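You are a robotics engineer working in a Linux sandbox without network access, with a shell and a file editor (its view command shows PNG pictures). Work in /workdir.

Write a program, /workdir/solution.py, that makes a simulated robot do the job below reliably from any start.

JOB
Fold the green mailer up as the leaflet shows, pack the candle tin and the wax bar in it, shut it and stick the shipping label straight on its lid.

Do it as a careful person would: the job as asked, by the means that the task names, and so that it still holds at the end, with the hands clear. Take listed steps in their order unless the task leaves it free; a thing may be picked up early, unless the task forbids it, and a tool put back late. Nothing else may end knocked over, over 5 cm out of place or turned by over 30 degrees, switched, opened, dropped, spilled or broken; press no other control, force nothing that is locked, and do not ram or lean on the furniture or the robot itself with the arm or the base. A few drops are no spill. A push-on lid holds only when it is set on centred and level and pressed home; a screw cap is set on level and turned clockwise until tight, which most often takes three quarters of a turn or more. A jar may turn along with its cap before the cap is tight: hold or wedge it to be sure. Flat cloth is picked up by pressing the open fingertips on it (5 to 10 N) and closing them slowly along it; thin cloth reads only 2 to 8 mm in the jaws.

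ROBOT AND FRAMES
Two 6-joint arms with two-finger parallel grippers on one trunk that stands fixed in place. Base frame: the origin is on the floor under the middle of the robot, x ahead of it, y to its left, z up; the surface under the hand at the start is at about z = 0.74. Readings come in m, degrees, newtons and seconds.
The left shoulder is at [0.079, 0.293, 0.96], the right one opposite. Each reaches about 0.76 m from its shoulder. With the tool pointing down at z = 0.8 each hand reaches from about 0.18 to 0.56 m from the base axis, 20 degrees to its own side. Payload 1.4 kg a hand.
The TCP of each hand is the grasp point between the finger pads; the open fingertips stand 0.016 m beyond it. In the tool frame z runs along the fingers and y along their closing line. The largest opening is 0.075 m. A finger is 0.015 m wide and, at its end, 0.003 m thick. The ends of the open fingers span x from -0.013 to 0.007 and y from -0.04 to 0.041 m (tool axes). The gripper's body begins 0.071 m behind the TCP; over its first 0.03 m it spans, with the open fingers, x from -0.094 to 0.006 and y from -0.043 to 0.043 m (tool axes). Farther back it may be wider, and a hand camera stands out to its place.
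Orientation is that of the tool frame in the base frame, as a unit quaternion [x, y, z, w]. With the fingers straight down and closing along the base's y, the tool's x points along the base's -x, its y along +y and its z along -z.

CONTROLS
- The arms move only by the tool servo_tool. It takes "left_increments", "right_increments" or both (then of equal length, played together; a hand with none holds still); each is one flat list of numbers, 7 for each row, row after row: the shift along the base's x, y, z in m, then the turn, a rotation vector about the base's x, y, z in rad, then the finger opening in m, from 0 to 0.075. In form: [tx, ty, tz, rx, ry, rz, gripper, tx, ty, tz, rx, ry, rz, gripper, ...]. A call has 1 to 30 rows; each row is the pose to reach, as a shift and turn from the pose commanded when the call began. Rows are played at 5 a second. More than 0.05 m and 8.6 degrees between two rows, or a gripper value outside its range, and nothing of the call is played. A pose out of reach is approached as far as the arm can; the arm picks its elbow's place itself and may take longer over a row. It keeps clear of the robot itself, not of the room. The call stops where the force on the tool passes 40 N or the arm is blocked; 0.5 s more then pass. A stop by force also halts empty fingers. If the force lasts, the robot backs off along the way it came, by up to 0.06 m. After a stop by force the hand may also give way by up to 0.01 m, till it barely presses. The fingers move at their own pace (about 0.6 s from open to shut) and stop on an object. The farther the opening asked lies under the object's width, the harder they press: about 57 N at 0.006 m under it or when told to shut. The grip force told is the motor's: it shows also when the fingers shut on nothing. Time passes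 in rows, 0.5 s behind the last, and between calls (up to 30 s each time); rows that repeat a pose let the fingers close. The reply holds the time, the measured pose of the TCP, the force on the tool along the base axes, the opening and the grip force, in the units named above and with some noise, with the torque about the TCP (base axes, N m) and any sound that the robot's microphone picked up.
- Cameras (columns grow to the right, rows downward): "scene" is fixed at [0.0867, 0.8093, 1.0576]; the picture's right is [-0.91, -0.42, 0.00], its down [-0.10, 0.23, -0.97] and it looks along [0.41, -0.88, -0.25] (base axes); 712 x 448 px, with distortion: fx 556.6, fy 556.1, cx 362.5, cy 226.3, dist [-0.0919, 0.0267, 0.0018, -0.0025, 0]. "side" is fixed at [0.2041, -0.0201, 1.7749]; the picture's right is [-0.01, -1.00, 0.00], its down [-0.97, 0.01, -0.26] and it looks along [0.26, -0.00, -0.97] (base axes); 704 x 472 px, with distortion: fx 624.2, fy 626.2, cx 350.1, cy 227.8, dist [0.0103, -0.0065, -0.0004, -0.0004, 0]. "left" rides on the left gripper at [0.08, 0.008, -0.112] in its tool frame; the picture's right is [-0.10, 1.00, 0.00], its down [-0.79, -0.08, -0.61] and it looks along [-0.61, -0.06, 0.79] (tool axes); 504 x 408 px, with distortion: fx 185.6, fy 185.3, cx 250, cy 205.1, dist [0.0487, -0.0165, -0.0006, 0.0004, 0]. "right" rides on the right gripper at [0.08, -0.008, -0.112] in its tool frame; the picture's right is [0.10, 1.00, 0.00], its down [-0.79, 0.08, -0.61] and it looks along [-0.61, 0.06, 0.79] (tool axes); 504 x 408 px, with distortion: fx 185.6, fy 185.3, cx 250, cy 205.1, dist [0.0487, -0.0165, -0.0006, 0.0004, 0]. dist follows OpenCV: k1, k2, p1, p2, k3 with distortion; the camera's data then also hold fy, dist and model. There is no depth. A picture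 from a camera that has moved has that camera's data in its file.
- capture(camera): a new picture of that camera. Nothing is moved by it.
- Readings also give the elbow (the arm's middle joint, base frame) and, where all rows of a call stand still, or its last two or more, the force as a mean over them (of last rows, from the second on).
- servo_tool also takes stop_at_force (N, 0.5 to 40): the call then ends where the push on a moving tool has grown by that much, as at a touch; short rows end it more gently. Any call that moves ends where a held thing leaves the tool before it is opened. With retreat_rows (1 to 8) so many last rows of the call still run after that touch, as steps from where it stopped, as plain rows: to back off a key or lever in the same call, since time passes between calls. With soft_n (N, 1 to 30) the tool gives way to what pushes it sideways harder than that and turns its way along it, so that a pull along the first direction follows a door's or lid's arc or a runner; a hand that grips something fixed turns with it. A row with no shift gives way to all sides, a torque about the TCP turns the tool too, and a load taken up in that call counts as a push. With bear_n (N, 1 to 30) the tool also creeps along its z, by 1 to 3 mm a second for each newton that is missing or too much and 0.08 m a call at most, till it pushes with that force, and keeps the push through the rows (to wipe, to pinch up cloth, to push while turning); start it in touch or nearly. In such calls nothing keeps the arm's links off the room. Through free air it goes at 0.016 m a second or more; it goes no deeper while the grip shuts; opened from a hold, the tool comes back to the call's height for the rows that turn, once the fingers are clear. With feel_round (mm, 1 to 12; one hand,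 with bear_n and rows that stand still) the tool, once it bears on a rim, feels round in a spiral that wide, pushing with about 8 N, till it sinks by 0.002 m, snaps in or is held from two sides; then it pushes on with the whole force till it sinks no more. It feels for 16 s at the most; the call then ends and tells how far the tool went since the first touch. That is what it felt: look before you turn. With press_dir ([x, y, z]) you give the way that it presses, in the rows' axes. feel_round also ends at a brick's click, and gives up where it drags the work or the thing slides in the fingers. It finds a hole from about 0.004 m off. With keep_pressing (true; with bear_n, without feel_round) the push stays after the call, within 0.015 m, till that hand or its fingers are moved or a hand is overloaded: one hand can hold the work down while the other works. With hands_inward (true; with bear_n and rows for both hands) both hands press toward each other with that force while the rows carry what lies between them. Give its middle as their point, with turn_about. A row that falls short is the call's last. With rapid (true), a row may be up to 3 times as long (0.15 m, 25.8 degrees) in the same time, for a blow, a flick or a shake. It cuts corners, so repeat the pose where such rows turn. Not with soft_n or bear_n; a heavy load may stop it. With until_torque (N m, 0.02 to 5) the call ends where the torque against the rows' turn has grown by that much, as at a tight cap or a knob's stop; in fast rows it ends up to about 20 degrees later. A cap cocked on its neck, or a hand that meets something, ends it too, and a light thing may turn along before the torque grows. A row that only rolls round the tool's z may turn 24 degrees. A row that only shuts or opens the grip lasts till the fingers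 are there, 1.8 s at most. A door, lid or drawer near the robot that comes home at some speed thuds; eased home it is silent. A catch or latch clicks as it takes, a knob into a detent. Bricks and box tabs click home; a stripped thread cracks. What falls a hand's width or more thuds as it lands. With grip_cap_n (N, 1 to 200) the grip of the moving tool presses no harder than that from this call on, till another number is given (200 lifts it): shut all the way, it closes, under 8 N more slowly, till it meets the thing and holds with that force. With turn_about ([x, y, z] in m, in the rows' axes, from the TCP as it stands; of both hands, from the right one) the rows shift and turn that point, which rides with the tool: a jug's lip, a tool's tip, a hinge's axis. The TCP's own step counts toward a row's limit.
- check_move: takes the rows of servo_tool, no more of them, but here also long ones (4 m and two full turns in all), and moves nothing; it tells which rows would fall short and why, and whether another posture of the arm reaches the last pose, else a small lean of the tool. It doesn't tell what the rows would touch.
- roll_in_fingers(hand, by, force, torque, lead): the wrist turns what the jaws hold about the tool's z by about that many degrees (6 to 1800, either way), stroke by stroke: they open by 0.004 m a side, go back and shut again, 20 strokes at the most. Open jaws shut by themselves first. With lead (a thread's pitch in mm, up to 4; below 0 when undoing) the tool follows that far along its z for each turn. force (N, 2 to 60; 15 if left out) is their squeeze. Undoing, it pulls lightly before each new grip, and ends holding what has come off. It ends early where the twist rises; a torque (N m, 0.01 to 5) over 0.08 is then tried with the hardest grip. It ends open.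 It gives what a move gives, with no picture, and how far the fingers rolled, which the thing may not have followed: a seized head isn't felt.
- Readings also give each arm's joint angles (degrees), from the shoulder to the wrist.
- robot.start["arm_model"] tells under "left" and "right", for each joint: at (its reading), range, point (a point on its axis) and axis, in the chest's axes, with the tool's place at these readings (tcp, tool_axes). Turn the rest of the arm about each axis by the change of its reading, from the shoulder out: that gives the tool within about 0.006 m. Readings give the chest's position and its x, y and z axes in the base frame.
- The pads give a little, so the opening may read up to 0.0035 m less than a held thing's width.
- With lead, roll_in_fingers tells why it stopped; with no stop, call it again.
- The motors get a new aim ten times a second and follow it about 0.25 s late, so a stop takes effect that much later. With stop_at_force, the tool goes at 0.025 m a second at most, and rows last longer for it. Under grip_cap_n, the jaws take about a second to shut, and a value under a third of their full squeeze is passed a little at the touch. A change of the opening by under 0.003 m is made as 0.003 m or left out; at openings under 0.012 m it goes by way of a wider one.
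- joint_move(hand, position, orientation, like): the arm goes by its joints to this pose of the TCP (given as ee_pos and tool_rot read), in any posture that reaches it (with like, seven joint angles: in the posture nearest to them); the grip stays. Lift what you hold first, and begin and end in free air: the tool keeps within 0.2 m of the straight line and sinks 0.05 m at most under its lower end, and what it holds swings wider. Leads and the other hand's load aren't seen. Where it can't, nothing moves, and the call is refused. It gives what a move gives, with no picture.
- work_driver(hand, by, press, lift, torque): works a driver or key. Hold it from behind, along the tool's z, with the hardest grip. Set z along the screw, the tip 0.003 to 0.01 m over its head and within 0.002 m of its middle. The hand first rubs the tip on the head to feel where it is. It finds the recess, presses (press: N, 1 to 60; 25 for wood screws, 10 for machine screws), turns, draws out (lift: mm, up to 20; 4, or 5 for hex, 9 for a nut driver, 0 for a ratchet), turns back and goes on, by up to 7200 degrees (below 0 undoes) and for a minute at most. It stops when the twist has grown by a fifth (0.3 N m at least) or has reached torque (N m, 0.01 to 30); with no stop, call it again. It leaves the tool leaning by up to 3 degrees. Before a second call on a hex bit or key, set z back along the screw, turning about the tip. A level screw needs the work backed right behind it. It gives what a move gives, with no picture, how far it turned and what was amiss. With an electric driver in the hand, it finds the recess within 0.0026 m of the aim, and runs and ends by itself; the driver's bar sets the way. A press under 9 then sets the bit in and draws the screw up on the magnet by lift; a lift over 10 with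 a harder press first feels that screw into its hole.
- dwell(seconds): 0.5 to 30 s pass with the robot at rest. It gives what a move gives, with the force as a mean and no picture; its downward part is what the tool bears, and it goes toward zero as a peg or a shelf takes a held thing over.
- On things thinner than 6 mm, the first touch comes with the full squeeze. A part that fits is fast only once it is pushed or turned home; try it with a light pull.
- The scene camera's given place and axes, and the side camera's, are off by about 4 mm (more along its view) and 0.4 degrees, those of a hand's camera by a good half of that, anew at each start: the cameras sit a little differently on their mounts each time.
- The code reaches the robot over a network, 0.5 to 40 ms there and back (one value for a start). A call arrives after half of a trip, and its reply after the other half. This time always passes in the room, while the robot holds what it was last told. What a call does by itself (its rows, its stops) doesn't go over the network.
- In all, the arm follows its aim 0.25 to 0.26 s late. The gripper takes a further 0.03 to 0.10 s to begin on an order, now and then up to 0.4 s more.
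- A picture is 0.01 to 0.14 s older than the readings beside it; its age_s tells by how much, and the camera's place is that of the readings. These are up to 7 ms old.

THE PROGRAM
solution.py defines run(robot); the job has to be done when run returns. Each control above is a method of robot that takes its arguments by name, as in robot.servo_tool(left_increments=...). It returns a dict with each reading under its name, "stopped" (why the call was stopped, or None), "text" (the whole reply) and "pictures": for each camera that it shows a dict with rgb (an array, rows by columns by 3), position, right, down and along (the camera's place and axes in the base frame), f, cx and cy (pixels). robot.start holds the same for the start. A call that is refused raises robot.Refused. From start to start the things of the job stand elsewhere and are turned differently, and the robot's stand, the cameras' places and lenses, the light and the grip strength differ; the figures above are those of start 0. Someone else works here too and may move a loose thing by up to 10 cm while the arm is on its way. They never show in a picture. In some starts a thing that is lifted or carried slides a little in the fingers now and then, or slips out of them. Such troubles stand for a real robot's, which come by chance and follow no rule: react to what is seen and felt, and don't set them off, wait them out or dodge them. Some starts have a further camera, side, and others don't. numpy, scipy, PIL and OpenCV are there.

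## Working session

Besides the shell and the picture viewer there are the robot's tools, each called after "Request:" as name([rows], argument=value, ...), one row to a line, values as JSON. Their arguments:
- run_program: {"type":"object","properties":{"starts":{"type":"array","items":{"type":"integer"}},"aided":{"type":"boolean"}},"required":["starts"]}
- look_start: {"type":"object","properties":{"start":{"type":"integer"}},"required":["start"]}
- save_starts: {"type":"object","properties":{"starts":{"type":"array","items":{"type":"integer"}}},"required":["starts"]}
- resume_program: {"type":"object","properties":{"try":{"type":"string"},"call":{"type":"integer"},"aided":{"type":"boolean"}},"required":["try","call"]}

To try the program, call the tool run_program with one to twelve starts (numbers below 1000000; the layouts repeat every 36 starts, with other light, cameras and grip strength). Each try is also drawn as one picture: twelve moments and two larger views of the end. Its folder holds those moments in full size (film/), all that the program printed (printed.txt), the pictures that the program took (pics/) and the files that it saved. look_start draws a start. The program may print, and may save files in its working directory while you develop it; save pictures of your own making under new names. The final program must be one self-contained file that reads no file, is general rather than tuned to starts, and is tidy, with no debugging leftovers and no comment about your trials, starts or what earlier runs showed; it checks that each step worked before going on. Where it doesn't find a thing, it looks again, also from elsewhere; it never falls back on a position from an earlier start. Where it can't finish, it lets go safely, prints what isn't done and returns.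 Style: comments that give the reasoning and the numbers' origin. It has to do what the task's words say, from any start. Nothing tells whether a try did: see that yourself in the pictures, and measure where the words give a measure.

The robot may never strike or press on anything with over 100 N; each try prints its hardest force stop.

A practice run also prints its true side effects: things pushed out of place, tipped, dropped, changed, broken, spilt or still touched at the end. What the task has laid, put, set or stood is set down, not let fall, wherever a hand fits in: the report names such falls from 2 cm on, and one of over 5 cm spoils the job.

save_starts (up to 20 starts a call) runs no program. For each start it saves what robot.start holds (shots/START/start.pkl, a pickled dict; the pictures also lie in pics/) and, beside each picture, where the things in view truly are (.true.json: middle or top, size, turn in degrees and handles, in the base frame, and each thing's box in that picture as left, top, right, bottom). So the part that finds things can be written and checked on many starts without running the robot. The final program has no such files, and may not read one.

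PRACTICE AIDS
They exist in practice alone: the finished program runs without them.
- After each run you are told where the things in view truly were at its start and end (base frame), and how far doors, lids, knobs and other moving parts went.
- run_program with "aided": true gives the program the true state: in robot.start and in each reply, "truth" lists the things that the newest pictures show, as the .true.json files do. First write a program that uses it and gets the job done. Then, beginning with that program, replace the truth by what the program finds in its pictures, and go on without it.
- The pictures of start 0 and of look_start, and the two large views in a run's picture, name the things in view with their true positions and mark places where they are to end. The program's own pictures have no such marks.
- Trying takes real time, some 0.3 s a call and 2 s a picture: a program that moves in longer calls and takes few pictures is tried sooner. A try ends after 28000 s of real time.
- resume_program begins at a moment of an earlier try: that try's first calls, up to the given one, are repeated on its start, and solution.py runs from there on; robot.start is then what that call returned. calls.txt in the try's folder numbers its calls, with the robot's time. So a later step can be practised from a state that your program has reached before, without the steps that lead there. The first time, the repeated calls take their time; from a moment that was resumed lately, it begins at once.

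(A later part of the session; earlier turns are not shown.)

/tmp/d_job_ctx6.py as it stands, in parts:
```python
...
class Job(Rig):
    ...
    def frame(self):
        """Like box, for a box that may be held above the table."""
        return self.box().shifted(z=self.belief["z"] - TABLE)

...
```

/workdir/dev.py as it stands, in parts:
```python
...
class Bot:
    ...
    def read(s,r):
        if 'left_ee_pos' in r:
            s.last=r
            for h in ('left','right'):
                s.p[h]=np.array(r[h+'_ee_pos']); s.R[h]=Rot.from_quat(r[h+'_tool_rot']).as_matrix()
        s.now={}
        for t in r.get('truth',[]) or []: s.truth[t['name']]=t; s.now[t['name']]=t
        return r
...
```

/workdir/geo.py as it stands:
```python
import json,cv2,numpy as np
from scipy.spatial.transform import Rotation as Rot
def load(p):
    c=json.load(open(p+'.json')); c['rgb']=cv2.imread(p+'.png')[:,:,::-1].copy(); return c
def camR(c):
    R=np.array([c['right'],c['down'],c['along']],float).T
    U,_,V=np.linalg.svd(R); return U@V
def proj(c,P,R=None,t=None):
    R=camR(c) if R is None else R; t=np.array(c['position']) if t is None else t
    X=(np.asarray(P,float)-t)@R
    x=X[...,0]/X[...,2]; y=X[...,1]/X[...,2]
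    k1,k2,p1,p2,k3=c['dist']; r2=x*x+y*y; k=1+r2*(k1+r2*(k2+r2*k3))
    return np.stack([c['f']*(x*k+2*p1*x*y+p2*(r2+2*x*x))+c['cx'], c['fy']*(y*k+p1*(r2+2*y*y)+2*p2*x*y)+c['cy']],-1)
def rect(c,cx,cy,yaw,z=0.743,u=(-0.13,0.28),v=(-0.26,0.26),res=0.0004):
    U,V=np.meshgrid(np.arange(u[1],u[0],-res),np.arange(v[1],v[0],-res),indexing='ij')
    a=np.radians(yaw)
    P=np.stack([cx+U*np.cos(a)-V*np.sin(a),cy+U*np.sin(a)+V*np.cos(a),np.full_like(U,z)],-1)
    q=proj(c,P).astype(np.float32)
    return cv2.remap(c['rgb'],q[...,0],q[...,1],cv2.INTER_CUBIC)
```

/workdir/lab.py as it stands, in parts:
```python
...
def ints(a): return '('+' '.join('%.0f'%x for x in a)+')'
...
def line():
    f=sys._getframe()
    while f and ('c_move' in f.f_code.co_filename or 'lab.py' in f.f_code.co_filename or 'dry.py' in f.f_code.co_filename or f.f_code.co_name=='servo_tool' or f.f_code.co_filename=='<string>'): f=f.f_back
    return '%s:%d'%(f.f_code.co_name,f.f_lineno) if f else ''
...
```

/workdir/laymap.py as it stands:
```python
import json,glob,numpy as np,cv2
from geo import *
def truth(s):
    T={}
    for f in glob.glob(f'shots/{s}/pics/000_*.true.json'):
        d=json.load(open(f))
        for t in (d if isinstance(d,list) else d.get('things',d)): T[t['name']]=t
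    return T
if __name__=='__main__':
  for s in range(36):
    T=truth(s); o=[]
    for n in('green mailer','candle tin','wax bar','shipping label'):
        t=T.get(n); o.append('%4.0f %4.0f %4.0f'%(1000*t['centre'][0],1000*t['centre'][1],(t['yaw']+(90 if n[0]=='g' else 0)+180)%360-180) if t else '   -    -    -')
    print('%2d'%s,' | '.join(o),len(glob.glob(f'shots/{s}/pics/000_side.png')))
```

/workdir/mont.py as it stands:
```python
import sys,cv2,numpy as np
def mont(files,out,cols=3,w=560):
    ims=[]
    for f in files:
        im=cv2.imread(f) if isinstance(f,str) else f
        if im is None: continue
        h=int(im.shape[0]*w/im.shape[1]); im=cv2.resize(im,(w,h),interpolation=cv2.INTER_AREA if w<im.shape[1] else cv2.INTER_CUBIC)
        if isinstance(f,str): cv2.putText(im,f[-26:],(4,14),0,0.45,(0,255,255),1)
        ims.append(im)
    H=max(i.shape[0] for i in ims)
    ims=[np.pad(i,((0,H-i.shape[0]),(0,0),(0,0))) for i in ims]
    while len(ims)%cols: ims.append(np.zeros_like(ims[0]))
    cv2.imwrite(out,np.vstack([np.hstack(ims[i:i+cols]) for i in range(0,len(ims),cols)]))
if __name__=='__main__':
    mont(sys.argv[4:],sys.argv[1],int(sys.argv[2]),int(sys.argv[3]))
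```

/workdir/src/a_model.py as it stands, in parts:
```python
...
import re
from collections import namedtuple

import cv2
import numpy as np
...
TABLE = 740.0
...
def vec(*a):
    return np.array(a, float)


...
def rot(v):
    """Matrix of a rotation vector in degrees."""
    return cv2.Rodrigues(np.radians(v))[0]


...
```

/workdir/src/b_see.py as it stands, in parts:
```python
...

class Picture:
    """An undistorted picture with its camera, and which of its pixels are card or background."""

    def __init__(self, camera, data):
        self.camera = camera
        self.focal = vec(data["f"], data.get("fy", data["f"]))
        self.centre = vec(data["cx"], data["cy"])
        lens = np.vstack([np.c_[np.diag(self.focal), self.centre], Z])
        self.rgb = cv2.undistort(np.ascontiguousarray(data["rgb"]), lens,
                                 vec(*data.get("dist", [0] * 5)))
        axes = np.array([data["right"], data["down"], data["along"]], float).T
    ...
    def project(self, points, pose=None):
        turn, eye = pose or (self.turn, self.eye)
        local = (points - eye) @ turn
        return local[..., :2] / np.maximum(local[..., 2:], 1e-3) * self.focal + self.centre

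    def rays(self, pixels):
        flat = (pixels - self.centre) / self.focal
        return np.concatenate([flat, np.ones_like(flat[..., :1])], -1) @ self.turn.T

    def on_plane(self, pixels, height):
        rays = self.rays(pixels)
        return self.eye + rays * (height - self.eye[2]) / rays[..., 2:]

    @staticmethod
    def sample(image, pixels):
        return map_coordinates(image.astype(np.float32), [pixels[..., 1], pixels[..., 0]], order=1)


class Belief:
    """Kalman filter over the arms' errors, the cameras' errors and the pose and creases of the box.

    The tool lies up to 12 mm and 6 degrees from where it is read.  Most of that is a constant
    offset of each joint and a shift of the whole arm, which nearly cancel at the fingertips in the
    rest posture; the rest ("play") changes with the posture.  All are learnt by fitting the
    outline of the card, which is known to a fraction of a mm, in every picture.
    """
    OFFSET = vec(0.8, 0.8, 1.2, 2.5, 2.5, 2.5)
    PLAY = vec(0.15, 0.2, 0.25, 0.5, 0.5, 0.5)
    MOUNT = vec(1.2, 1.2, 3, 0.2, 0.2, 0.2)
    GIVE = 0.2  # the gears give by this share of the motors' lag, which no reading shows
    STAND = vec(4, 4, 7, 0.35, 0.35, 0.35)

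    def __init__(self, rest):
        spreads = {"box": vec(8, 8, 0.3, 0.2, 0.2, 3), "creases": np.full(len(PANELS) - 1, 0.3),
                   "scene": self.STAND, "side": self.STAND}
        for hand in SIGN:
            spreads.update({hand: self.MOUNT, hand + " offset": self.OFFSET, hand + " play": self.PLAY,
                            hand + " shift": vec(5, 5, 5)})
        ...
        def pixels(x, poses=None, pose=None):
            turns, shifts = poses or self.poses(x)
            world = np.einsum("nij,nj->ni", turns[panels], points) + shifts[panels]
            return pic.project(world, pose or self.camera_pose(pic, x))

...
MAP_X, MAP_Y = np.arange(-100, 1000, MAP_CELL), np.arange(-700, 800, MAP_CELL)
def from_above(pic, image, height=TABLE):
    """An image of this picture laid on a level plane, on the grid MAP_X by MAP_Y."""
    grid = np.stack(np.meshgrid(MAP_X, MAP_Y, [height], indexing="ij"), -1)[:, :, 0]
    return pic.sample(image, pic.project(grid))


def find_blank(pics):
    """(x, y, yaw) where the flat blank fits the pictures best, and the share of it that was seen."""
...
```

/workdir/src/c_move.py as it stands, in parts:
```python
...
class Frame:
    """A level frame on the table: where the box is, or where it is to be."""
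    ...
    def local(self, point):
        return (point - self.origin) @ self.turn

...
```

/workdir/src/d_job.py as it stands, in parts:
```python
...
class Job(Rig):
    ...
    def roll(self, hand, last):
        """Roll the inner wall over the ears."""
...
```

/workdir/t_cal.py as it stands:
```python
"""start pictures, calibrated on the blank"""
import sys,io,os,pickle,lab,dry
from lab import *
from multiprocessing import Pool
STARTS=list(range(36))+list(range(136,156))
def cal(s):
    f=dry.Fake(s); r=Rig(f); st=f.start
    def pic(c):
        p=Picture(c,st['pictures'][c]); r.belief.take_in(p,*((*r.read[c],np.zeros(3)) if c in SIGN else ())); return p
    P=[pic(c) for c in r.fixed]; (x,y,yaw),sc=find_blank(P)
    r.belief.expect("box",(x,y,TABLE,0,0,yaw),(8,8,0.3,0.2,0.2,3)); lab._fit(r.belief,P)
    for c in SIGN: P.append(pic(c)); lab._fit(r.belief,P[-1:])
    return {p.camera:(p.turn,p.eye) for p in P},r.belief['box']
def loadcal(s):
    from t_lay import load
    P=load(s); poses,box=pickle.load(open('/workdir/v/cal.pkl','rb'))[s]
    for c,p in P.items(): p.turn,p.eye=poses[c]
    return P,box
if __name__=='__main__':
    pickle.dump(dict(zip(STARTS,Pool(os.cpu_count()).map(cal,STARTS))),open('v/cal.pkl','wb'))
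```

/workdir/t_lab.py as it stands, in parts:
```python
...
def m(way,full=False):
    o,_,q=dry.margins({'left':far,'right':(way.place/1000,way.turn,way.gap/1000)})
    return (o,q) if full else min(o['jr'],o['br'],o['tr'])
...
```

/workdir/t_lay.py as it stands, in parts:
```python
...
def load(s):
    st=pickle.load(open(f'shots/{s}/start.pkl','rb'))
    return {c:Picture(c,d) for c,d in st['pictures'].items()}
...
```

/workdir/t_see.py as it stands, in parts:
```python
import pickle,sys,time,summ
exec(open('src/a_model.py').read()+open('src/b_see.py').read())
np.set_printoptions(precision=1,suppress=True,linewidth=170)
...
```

```bash
cd /workdir && python3 - <<'E'
s=open('src/b_see.py').read()
s=s.replace('''class Picture:
    """An undistorted picture with its camera, and which of its pixels are card or background."""
''','''def ramp(x, none, full):
    return np.clip((x - none) / (full - none), 0, 1)


def level_grid(xs, ys, height):
    return np.stack(np.meshgrid(xs, ys, [height], indexing="ij"), -1)[:, :, 0]


class Picture:
    """An undistorted picture with its camera, and which of its pixels are card or background."""
''')
s=s.replace('''    @staticmethod
    def sample(image, pixels):
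        return map_coordinates(image.astype(np.float32), [pixels[..., 1], pixels[..., 0]], order=1)
''','''    @staticmethod
    def sample(image, pixels):
        return map_coordinates(image.astype(np.float32), [pixels[..., 1], pixels[..., 0]], order=1)

    @cached_property
    def colours(self):
        """How much each pixel looks like each stuff, from 0 to 1.

        Colours are taken relative to the table's wood, which evens out the cameras' exposure and
        cast.  The limits lie between the values measured on the things themselves.
        """
        red, green, blue = np.log(cv2.split(cv2.GaussianBlur(self.rgb + np.float32(6), (0, 0), 0.6)))
        maps = red - blue, green - (red + blue) / 2, (red + green + blue) / 3
        table = self.project(level_grid(np.arange(350, 750, 8), np.arange(-450, 500, 8), TABLE))
        warm, tint, light = seen = np.array([self.sample(m, table).ravel() for m in maps])
        wood = np.c_[(0.52, 0.08, 5.0), seen[:, (warm > 0.27) & (tint < 0.2) & (light > 3.9)]]
        wood = np.median(wood, 1)
        warm, tint, light = maps[0] / wood[0], maps[1] - wood[1], maps[2] - wood[2]
        white = ramp(warm, 0.8, 0.55) * ramp(light, 0.05, 0.3) * ramp(abs(tint), 0.2, 0.14)
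        return {"white": white, "dull": 1 - white, "gold": ramp(warm, 1.15, 1.5),
                "purple": ramp(tint, -0.13, -0.22), "grey": ramp(warm, 0.6, 0.4) * ramp(light, 0.1, 0),
                "wood": ramp(warm, 0.55, 0.75) * ramp(warm, 1.5, 1.3) * ramp(abs(tint), 0.12, 0.07)
                * ramp(light, -1.1, -0.8)}
''')
s=s.replace('''    grid = np.stack(np.meshgrid(MAP_X, MAP_Y, [height], indexing="ij"), -1)[:, :, 0]
    return pic.sample(image, pic.project(grid))''','''    return pic.sample(image, pic.project(level_grid(MAP_X, MAP_Y, height)))''')
s+='''

def patch(u0, u1, v0, v1):
    """Weights of a rectangle with soft borders."""
    return lambda u, v: ramp(np.minimum.reduce([u - u0, u1 - u, v - v0, v1 - v]), -1, 1)


def ring(inner, outer):
    return lambda u, v: ramp(np.hypot(u, v), inner - 1, inner + 1) * ramp(np.hypot(u, v), outer + 1, outer - 1)


def border(u1, v1, wide):
    return lambda u, v: patch(-u1 - wide, u1 + wide, -v1 - wide, v1 + wide)(u, v) - patch(-u1, u1, -v1, v1)(u, v)


# The height of each thing's top, and which colours lie where on it and round it.
TIN, WAX, LABEL, SHEET = "candle tin", "wax bar", "label on its feeder", "label"
TOP = {TIN: 20, WAX: 18, LABEL: 75, SHEET: 0}
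LOOKS = {
    TIN: [("white", lambda u, v: ramp(np.hypot(u, v), 27, 0)), ("gold", ring(18, 30)), ("wood", ring(30, 42))],
    WAX: [("purple", patch(20, 38, -20, 20)), ("purple", patch(-38, -20, -20, 20)),
          ("white", patch(-17, 17, -10, 10)), ("wood", border(38, 20, 12))],
    LABEL: [("white", patch(-39, 39, -28, 28)), ("dull", border(39, 28, 8)), ("grey", patch(39, 80, -45, 45)),
            ("grey", patch(0, 80, 28, 50)), ("grey", patch(0, 80, -50, -28))],
    SHEET: [("white", patch(-39, 39, -28, 28)), ("dull", border(39, 28, 8))],
}


def match(pics, thing, origin, turn, half, cell, yaws):
    """(score, x, y, yaw) of the best fit of a thing within `half` mm of the origin of this frame.

    A picture's score is the geometric mean of how well each part of the thing shows its colour.
    """
    margin = int(90 / cell)
    steps = cell * np.arange(-int(half / cell) - margin, int(half / cell) + margin + 1)
    grid = origin + level_grid(steps, steps, TOP[thing]) @ turn.T
    views = [[pic.sample(pic.colours[colour], pic.project(grid)) for colour, _ in LOOKS[thing]] for pic in pics]
    near, best = cell * np.arange(-margin, margin + 1), (-1, 0, 0, 0)
    for yaw in yaws:
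        u, v, _ = np.moveaxis(level_grid(near, near, 0) @ rot(yaw * Z), -1, 0)
        parts = [np.float32(where(u, v)) for _, where in LOOKS[thing]]
        score = sum(np.prod([cv2.matchTemplate(seen, part / part.sum(), cv2.TM_CCORR).clip(0)
                             for seen, part in zip(view, parts)], 0) ** (1 / len(parts)) for view in views)
        i, j = np.unravel_index(score.argmax(), score.shape)
        best = max(best, (score[i, j], steps[margin + i], steps[margin + j], yaw))
    return best
'''
open('src/b_see.py','w').write(s)
a=open('src/a_model.py').read().replace('from collections import namedtuple\n','from collections import namedtuple\nfrom functools import cached_property\n')
open('src/a_model.py','w').write(a)
E
cat > t_find.py <<'E'
from t_cal import *
from laymap import truth
N={TIN:('candle tin',[0],0),WAX:('wax bar',range(-90,90,12),0),LABEL:('shipping label',range(-60,61,10),90)}
def one(s):
    P,_=loadcal(s); T=truth(s); o={}
    for th,(n,yaws,off) in N.items():
        t=T[n]; c=1000*vec(*t['centre'][:2]); ty=t['yaw']+off
        mid=vec(560,-300 if th==LABEL else 280,TABLE)
        for key,cams in(('all',list(P)),('noside',['scene','left','right'])):
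            sc,x,y,yaw=match([P[k] for k in cams],th,mid,np.eye(3),400,3,yaws); e=np.hypot(*(mid[:2]+[x,y]-c))
            o[th,key]=(sc,e)
        for k in('side','right' if th==LABEL else 'left'):
            sc,x,y,yaw=match([P[k]],th,vec(*c,TABLE),np.eye(3),16,1,[0] if th==TIN else np.arange(-8,9,1)+ty)
            o[th,k]=(sc,np.hypot(x,y),0 if th==TIN else abs(yaw-ty))
    return o
if __name__=='__main__':
    O=Pool(2).map(one,STARTS)
    for k in O[0]:
        a=np.array([o[k] for o in O])
        if a.shape[1]==2: g=a[:,1]<20; print(k,'good',g.sum(),'score',ints(100*np.percentile(a[g,0],[0,10,50])),'bad',[(s,round(x[0],2)) for s,x in zip(STARTS,a) if x[1]>=20][:14])
        else: g=a[:,0]>0.4; print(k,g.sum(),'score',ints(100*np.percentile(a[:,0],[20,50,90])),'err',np.percentile(a[g,1],[50,90,100]),'yaw',np.percentile(a[g,2],[50,90,100]))
E
time python3 t_find.py
```

```text
('candle tin', 'all') good 56 score (130 160 203) bad []
('candle tin', 'noside') good 54 score (69 109 152) bad [(23, np.float64(0.99)), (146, np.float64(0.72))]
('candle tin', 'side') 44 score (39 73 77) err [ 4.5  8.  11.2] yaw [0. 0. 0.]
('candle tin', 'left') 42 score (32 64 74) err [ 6.7 10.7 17.5] yaw [0. 0. 0.]
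('wax bar', 'all') good 56 score (89 191 241) bad []
('wax bar', 'noside') good 56 score (71 121 164) bad []
('wax bar', 'side') 44 score (37 91 94) err [ 4.8  8.  10.3] yaw [0. 1. 8.]
('wax bar', 'left') 31 score (0 62 89) err [ 4.1  8.2 14.4] yaw [1. 7. 8.]
('label on its feeder', 'all') good 44 score (193 222 276) bad [(2, np.float64(1.96)), (3, np.float64(2.56)), (6, np.float64(2.48)), (8, np.float64(2.18)), (12, np.float64(1.88)), (31, np.float64(2.46)), (33, np.float64(2.28)), (34, np.float64(1.91)), (35, np.float64(2.24)), (141, np.float64(2.33)), (150, np.float64(2.56)), (153, np.float64(2.51))]
('label on its feeder', 'noside') good 31 score (135 171 185) bad [(1, np.float64(1.87)), (2, np.float64(1.58)), (3, np.float64(2.0)), (6, np.float64(1.99)), (7, np.float64(1.62)), (10, np.float64(1.72)), (11, np.float64(2.05)), (12, np.float64(1.52)), (19, np.float64(1.93)), (22, np.float64(1.7)), (24, np.float64(1.63)), (25, np.float64(1.74)), (28, np.float64(1.82)), (31, np.float64(1.99))]
('label on its feeder', 'side') 55 score (92 94 95) err [ 4.5 13.2 21.3] yaw [0.  1.6 8. ]
('label on its feeder', 'right') 22 score (0 26 93) err [ 4.8 18.  18.9] yaw [1.5 8.  8. ]
real	1m9.971s
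user	2m12.639s
sys	0m1.815s
```

```bash
cd /workdir && sed -i 's|for seen, part in zip(view, parts)\], 0) \*\* (1 / len(parts)) for view in views)|for seen, part in zip(view, parts)], 0) for view in views)|; s|A picture.s score is the geometric mean of how well|A picture'"'"'s score is the product of how well|' src/b_see.py && sed -i 's/o\[th,key\]=(sc,e)/o[th,key]=(sc,e); (e>20) and print(s,th,key,"%.2f"%sc,ints(mid[:2]+[x,y]),ints(c))/; s/a\[:,0\]>0.4/a[:,0]>0.1/; s/,.bad.,\[(s.*\]\[:14\])/)/' t_find.py && python3 t_find.py
```

```text
7 label on its feeder noside 0.62 (860 -270) (453 -261)
151 label on its feeder noside 0.31 (959 -297) (453 -261)
('candle tin', 'all') good 56 score (43 57 73)
('candle tin', 'noside') good 56 score (17 30 47)
('candle tin', 'side') 44 score (6 40 45) err [ 4.5  8.  11.2] yaw [0. 0. 0.]
('candle tin', 'left') 39 score (3 26 40) err [ 6.3 10.1 12.6] yaw [0. 0. 0.]
('wax bar', 'all') good 56 score (16 81 128)
('wax bar', 'noside') good 56 score (16 42 80)
('wax bar', 'side') 42 score (2 68 77) err [ 4.5  8.  10.3] yaw [0. 1. 5.]
('wax bar', 'left') 29 score (0 14 63) err [4.1 8.1 9.2] yaw [1.  4.4 7. ]
('label on its feeder', 'all') good 56 score (68 119 162)
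('label on its feeder', 'noside') good 54 score (42 73 106)
('label on its feeder', 'side') 53 score (65 75 79) err [ 4.1  8.2 16.6] yaw [0. 1. 5.]
('label on its feeder', 'right') 16 score (0 0 70) err [ 3.9 13.2 18.4] yaw [1.  3.5 8. ]
```

```bash
cd /workdir && python3 - <<'E'
s=open('src/b_see.py').read()
s=s.replace('''    """(score, x, y, yaw) of the best fit of a thing within `half` mm of the origin of this frame.
''','''    """(score, x, y, yaw) of the best fit of a thing in a frame, within `half` (x, y) of its origin.
''')
s=s.replace('''    steps = cell * np.arange(-int(half / cell) - margin, int(half / cell) + margin + 1)
    grid = origin + level_grid(steps, steps, TOP[thing]) @ turn.T
''','''    xs, ys = (cell * np.arange(-int(h / cell) - margin, int(h / cell) + margin + 1) for h in half)
    grid = origin + level_grid(xs, ys, TOP[thing]) @ turn.T
''').replace('steps[margin + i], steps[margin + j]','xs[margin + i], ys[margin + j]')
open('src/b_see.py','w').write(s)
E
cat > t_map.py <<'E'
from t_cal import *
from laymap import truth
from mont import mont
ims=[]
for s in map(int,sys.argv[2:]):
    P,box=loadcal(s); f=Frame(box[0],box[1],box[5]); G=level_grid(MAP_X,MAP_Y,TABLE)
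    for cams in ([list(P)] if sys.argv[1]=='a' else [['scene','left','right']]):
        wood=np.max([from_above(P[c],P[c].colours['wood']) for c in cams],0)
        uv=np.clip(f.local(G)[...,:2]+CHART_ZERO,0,519).astype(int); card=CHART[uv[...,0],uv[...,1]]>=0
        im=np.stack([wood*255]*3,-1); im[card]=(0,160,0); im=np.ascontiguousarray(im[::-1,::-1][25:225,25:335].astype(np.uint8))
        cv2.putText(im,'%d'%s,(3,14),0,0.5,(0,0,255),1)
        for x in(200,300,400,600): r=int((MAP_X[-1]-x)/4)-25; cv2.line(im,(0,r),(8,r),(0,0,255),1)
        ims.append(im)
mont(ims,'v/a.png',4,372)
E
python3 t_map.py a 1 5 7 9 13 14 18 19 22 24 29 35
```

```text
(no output)
```

View /workdir/v/a.png

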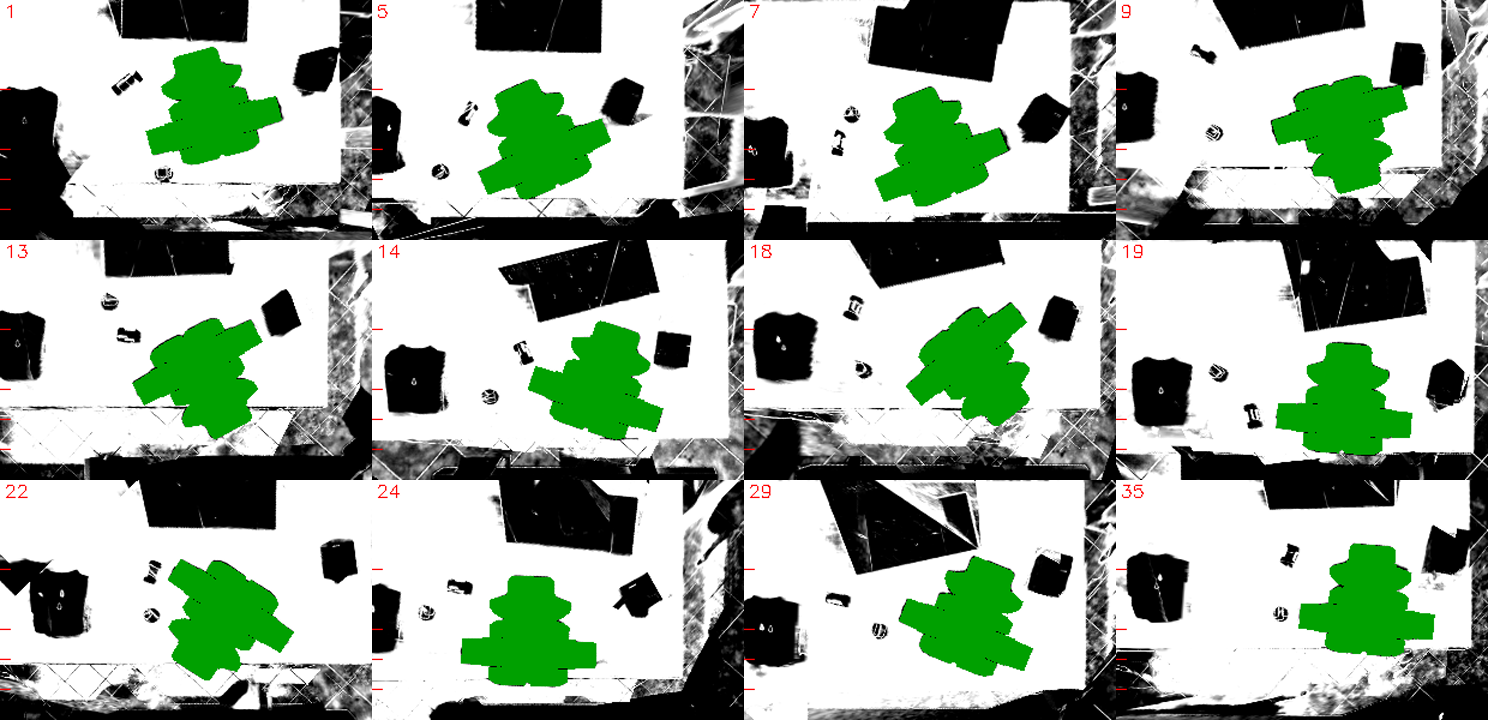

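```bash
cd /workdir && cat t_lab.py; cat >> src/b_see.py <<'E'


def table_edge(pics):
    """x of the table's near edge: the one step in colour that all cameras see along one line."""
    steps = 0
    for pic in pics:
        above = np.array([from_above(pic, np.log(channel + 6.0)) for channel in cv2.split(pic.rgb)])
        step = np.abs(np.roll(above, -2, 1) - np.roll(above, 2, 1)).sum(0)[:, np.abs(MAP_Y) < 450]
        steps += np.percentile(step, 60, axis=1).clip(0, 0.8)
    return MAP_X[np.argmax(steps * (MAP_X > 170) * (MAP_X < 400))]
E
cat > t_edge.py <<'E'
from t_cal import *
from laymap import truth
def one(s):
    P,_=loadcal(s); m=truth(s)['green mailer']; Q=__import__('t_lay').load(s); (x,y,yaw),sc=find_blank([Q[c] for c in('scene','left','right')])
    e=np.hypot(x-1000*m['centre'][0],y-1000*m['centre'][1]); ey=abs((yaw-m['yaw']-90+180)%360-180)
    return '%d:%.0f/%.0f'%(s,table_edge(P.values()),table_edge([P[c] for c in('scene','left','right')]))+(' BLANK(%.0f %.0f %.2f)'%(e,ey,sc) if e>25 or ey>7 or sc<0.7 else '')
if __name__=='__main__': print(*Pool(2).map(one,STARTS))
E
python3 t_edge.py
```

```text
import lab,dry,kin,numpy as np
from lab import *
from laymap import truth
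far=(np.array([.35,.45,1.0]),np.diag([-1.,1,-1]),0.03)
def m(way,full=False):
    o,_,q=dry.margins({'left':far,'right':(way.place/1000,way.turn,way.gap/1000)})
    return (o,q) if full else min(o['jr'],o['br'],o['tr'])
def T(az,h,tw):  # azimuth of the wrist (to own side), pitch
    return rot(az*Z)@tool(R,0,h,tw)
azs=range(-90,91,15)
print('az',list(azs))
for s in (0,2,3,6,8,10,11,17,19,23,24,26,31):
    t=truth(s).get('shipping label')
    f=Frame(1000*t['centre'][0],1000*t['centre'][1],t['yaw']+90)
    for tw in(90,-90):
        o=[]
        for az in azs:
            hs=[h for h in range(30,80,4) if min(m(f.pose((u,0,z),T(az,h,tw),20)) for u,z in((-27,75),(-40,78)))>2]
            o.append(max(hs) if hs else 0)
        print('%2d'%s,ints([*f.origin[:2],f.yaw]) if tw>0 else ' '*13,' '.join('%3d'%x for x in o))
for x,y in((400,20),(430,20),(450,20),(430,-60),(430,80),(480,-30)):
  f=Frame(x,y)
  for tw in(90,-90):
    print(x,y,tw,' '.join('%3d'%max([0]+[h for h in range(30,80,4) if min(m(f.pose((u,-10,z),T(az,h,tw),20)) for u,z in((-27,70),(-45,72)))>2]) for az in azs))
f=Frame(444,-267,23); print(m(f.pose((-27,0,75),T(0,73,90),20),1))
0:236/236 1:288/280 2:336/328 3:200/200 4:284/284 5:248/248 6:240/240 7:192/192 8:232/232 9:348/336 10:340/324 11:248/248 12:332/332 13:332/328 14:236/236 15:244/244 16:340/324 17:236/236 18:340/324 19:200/200 20:340/328 21:352/336 22:292/292 23:332/328 24:244/244 25:288/276 26:196/196 27:340/340 28:288/280 29:192/192 30:292/292 31:292/280 32:352/336 33:280/280 34:292/292 BLANK(3 1 0.67) 35:348/348 136:300/280 137:192/184 138:292/292 BLANK(18 0 0.57) 139:288/288 140:344/324 141:280/276 BLANK(11 2 0.63) 142:288/276 143:340/324 144:236/236 145:292/292 146:344/344 147:200/200 148:288/288 149:240/240 150:236/236 151:196/196 152:240/240 153:340/324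 154:336/324 155:240/240
```

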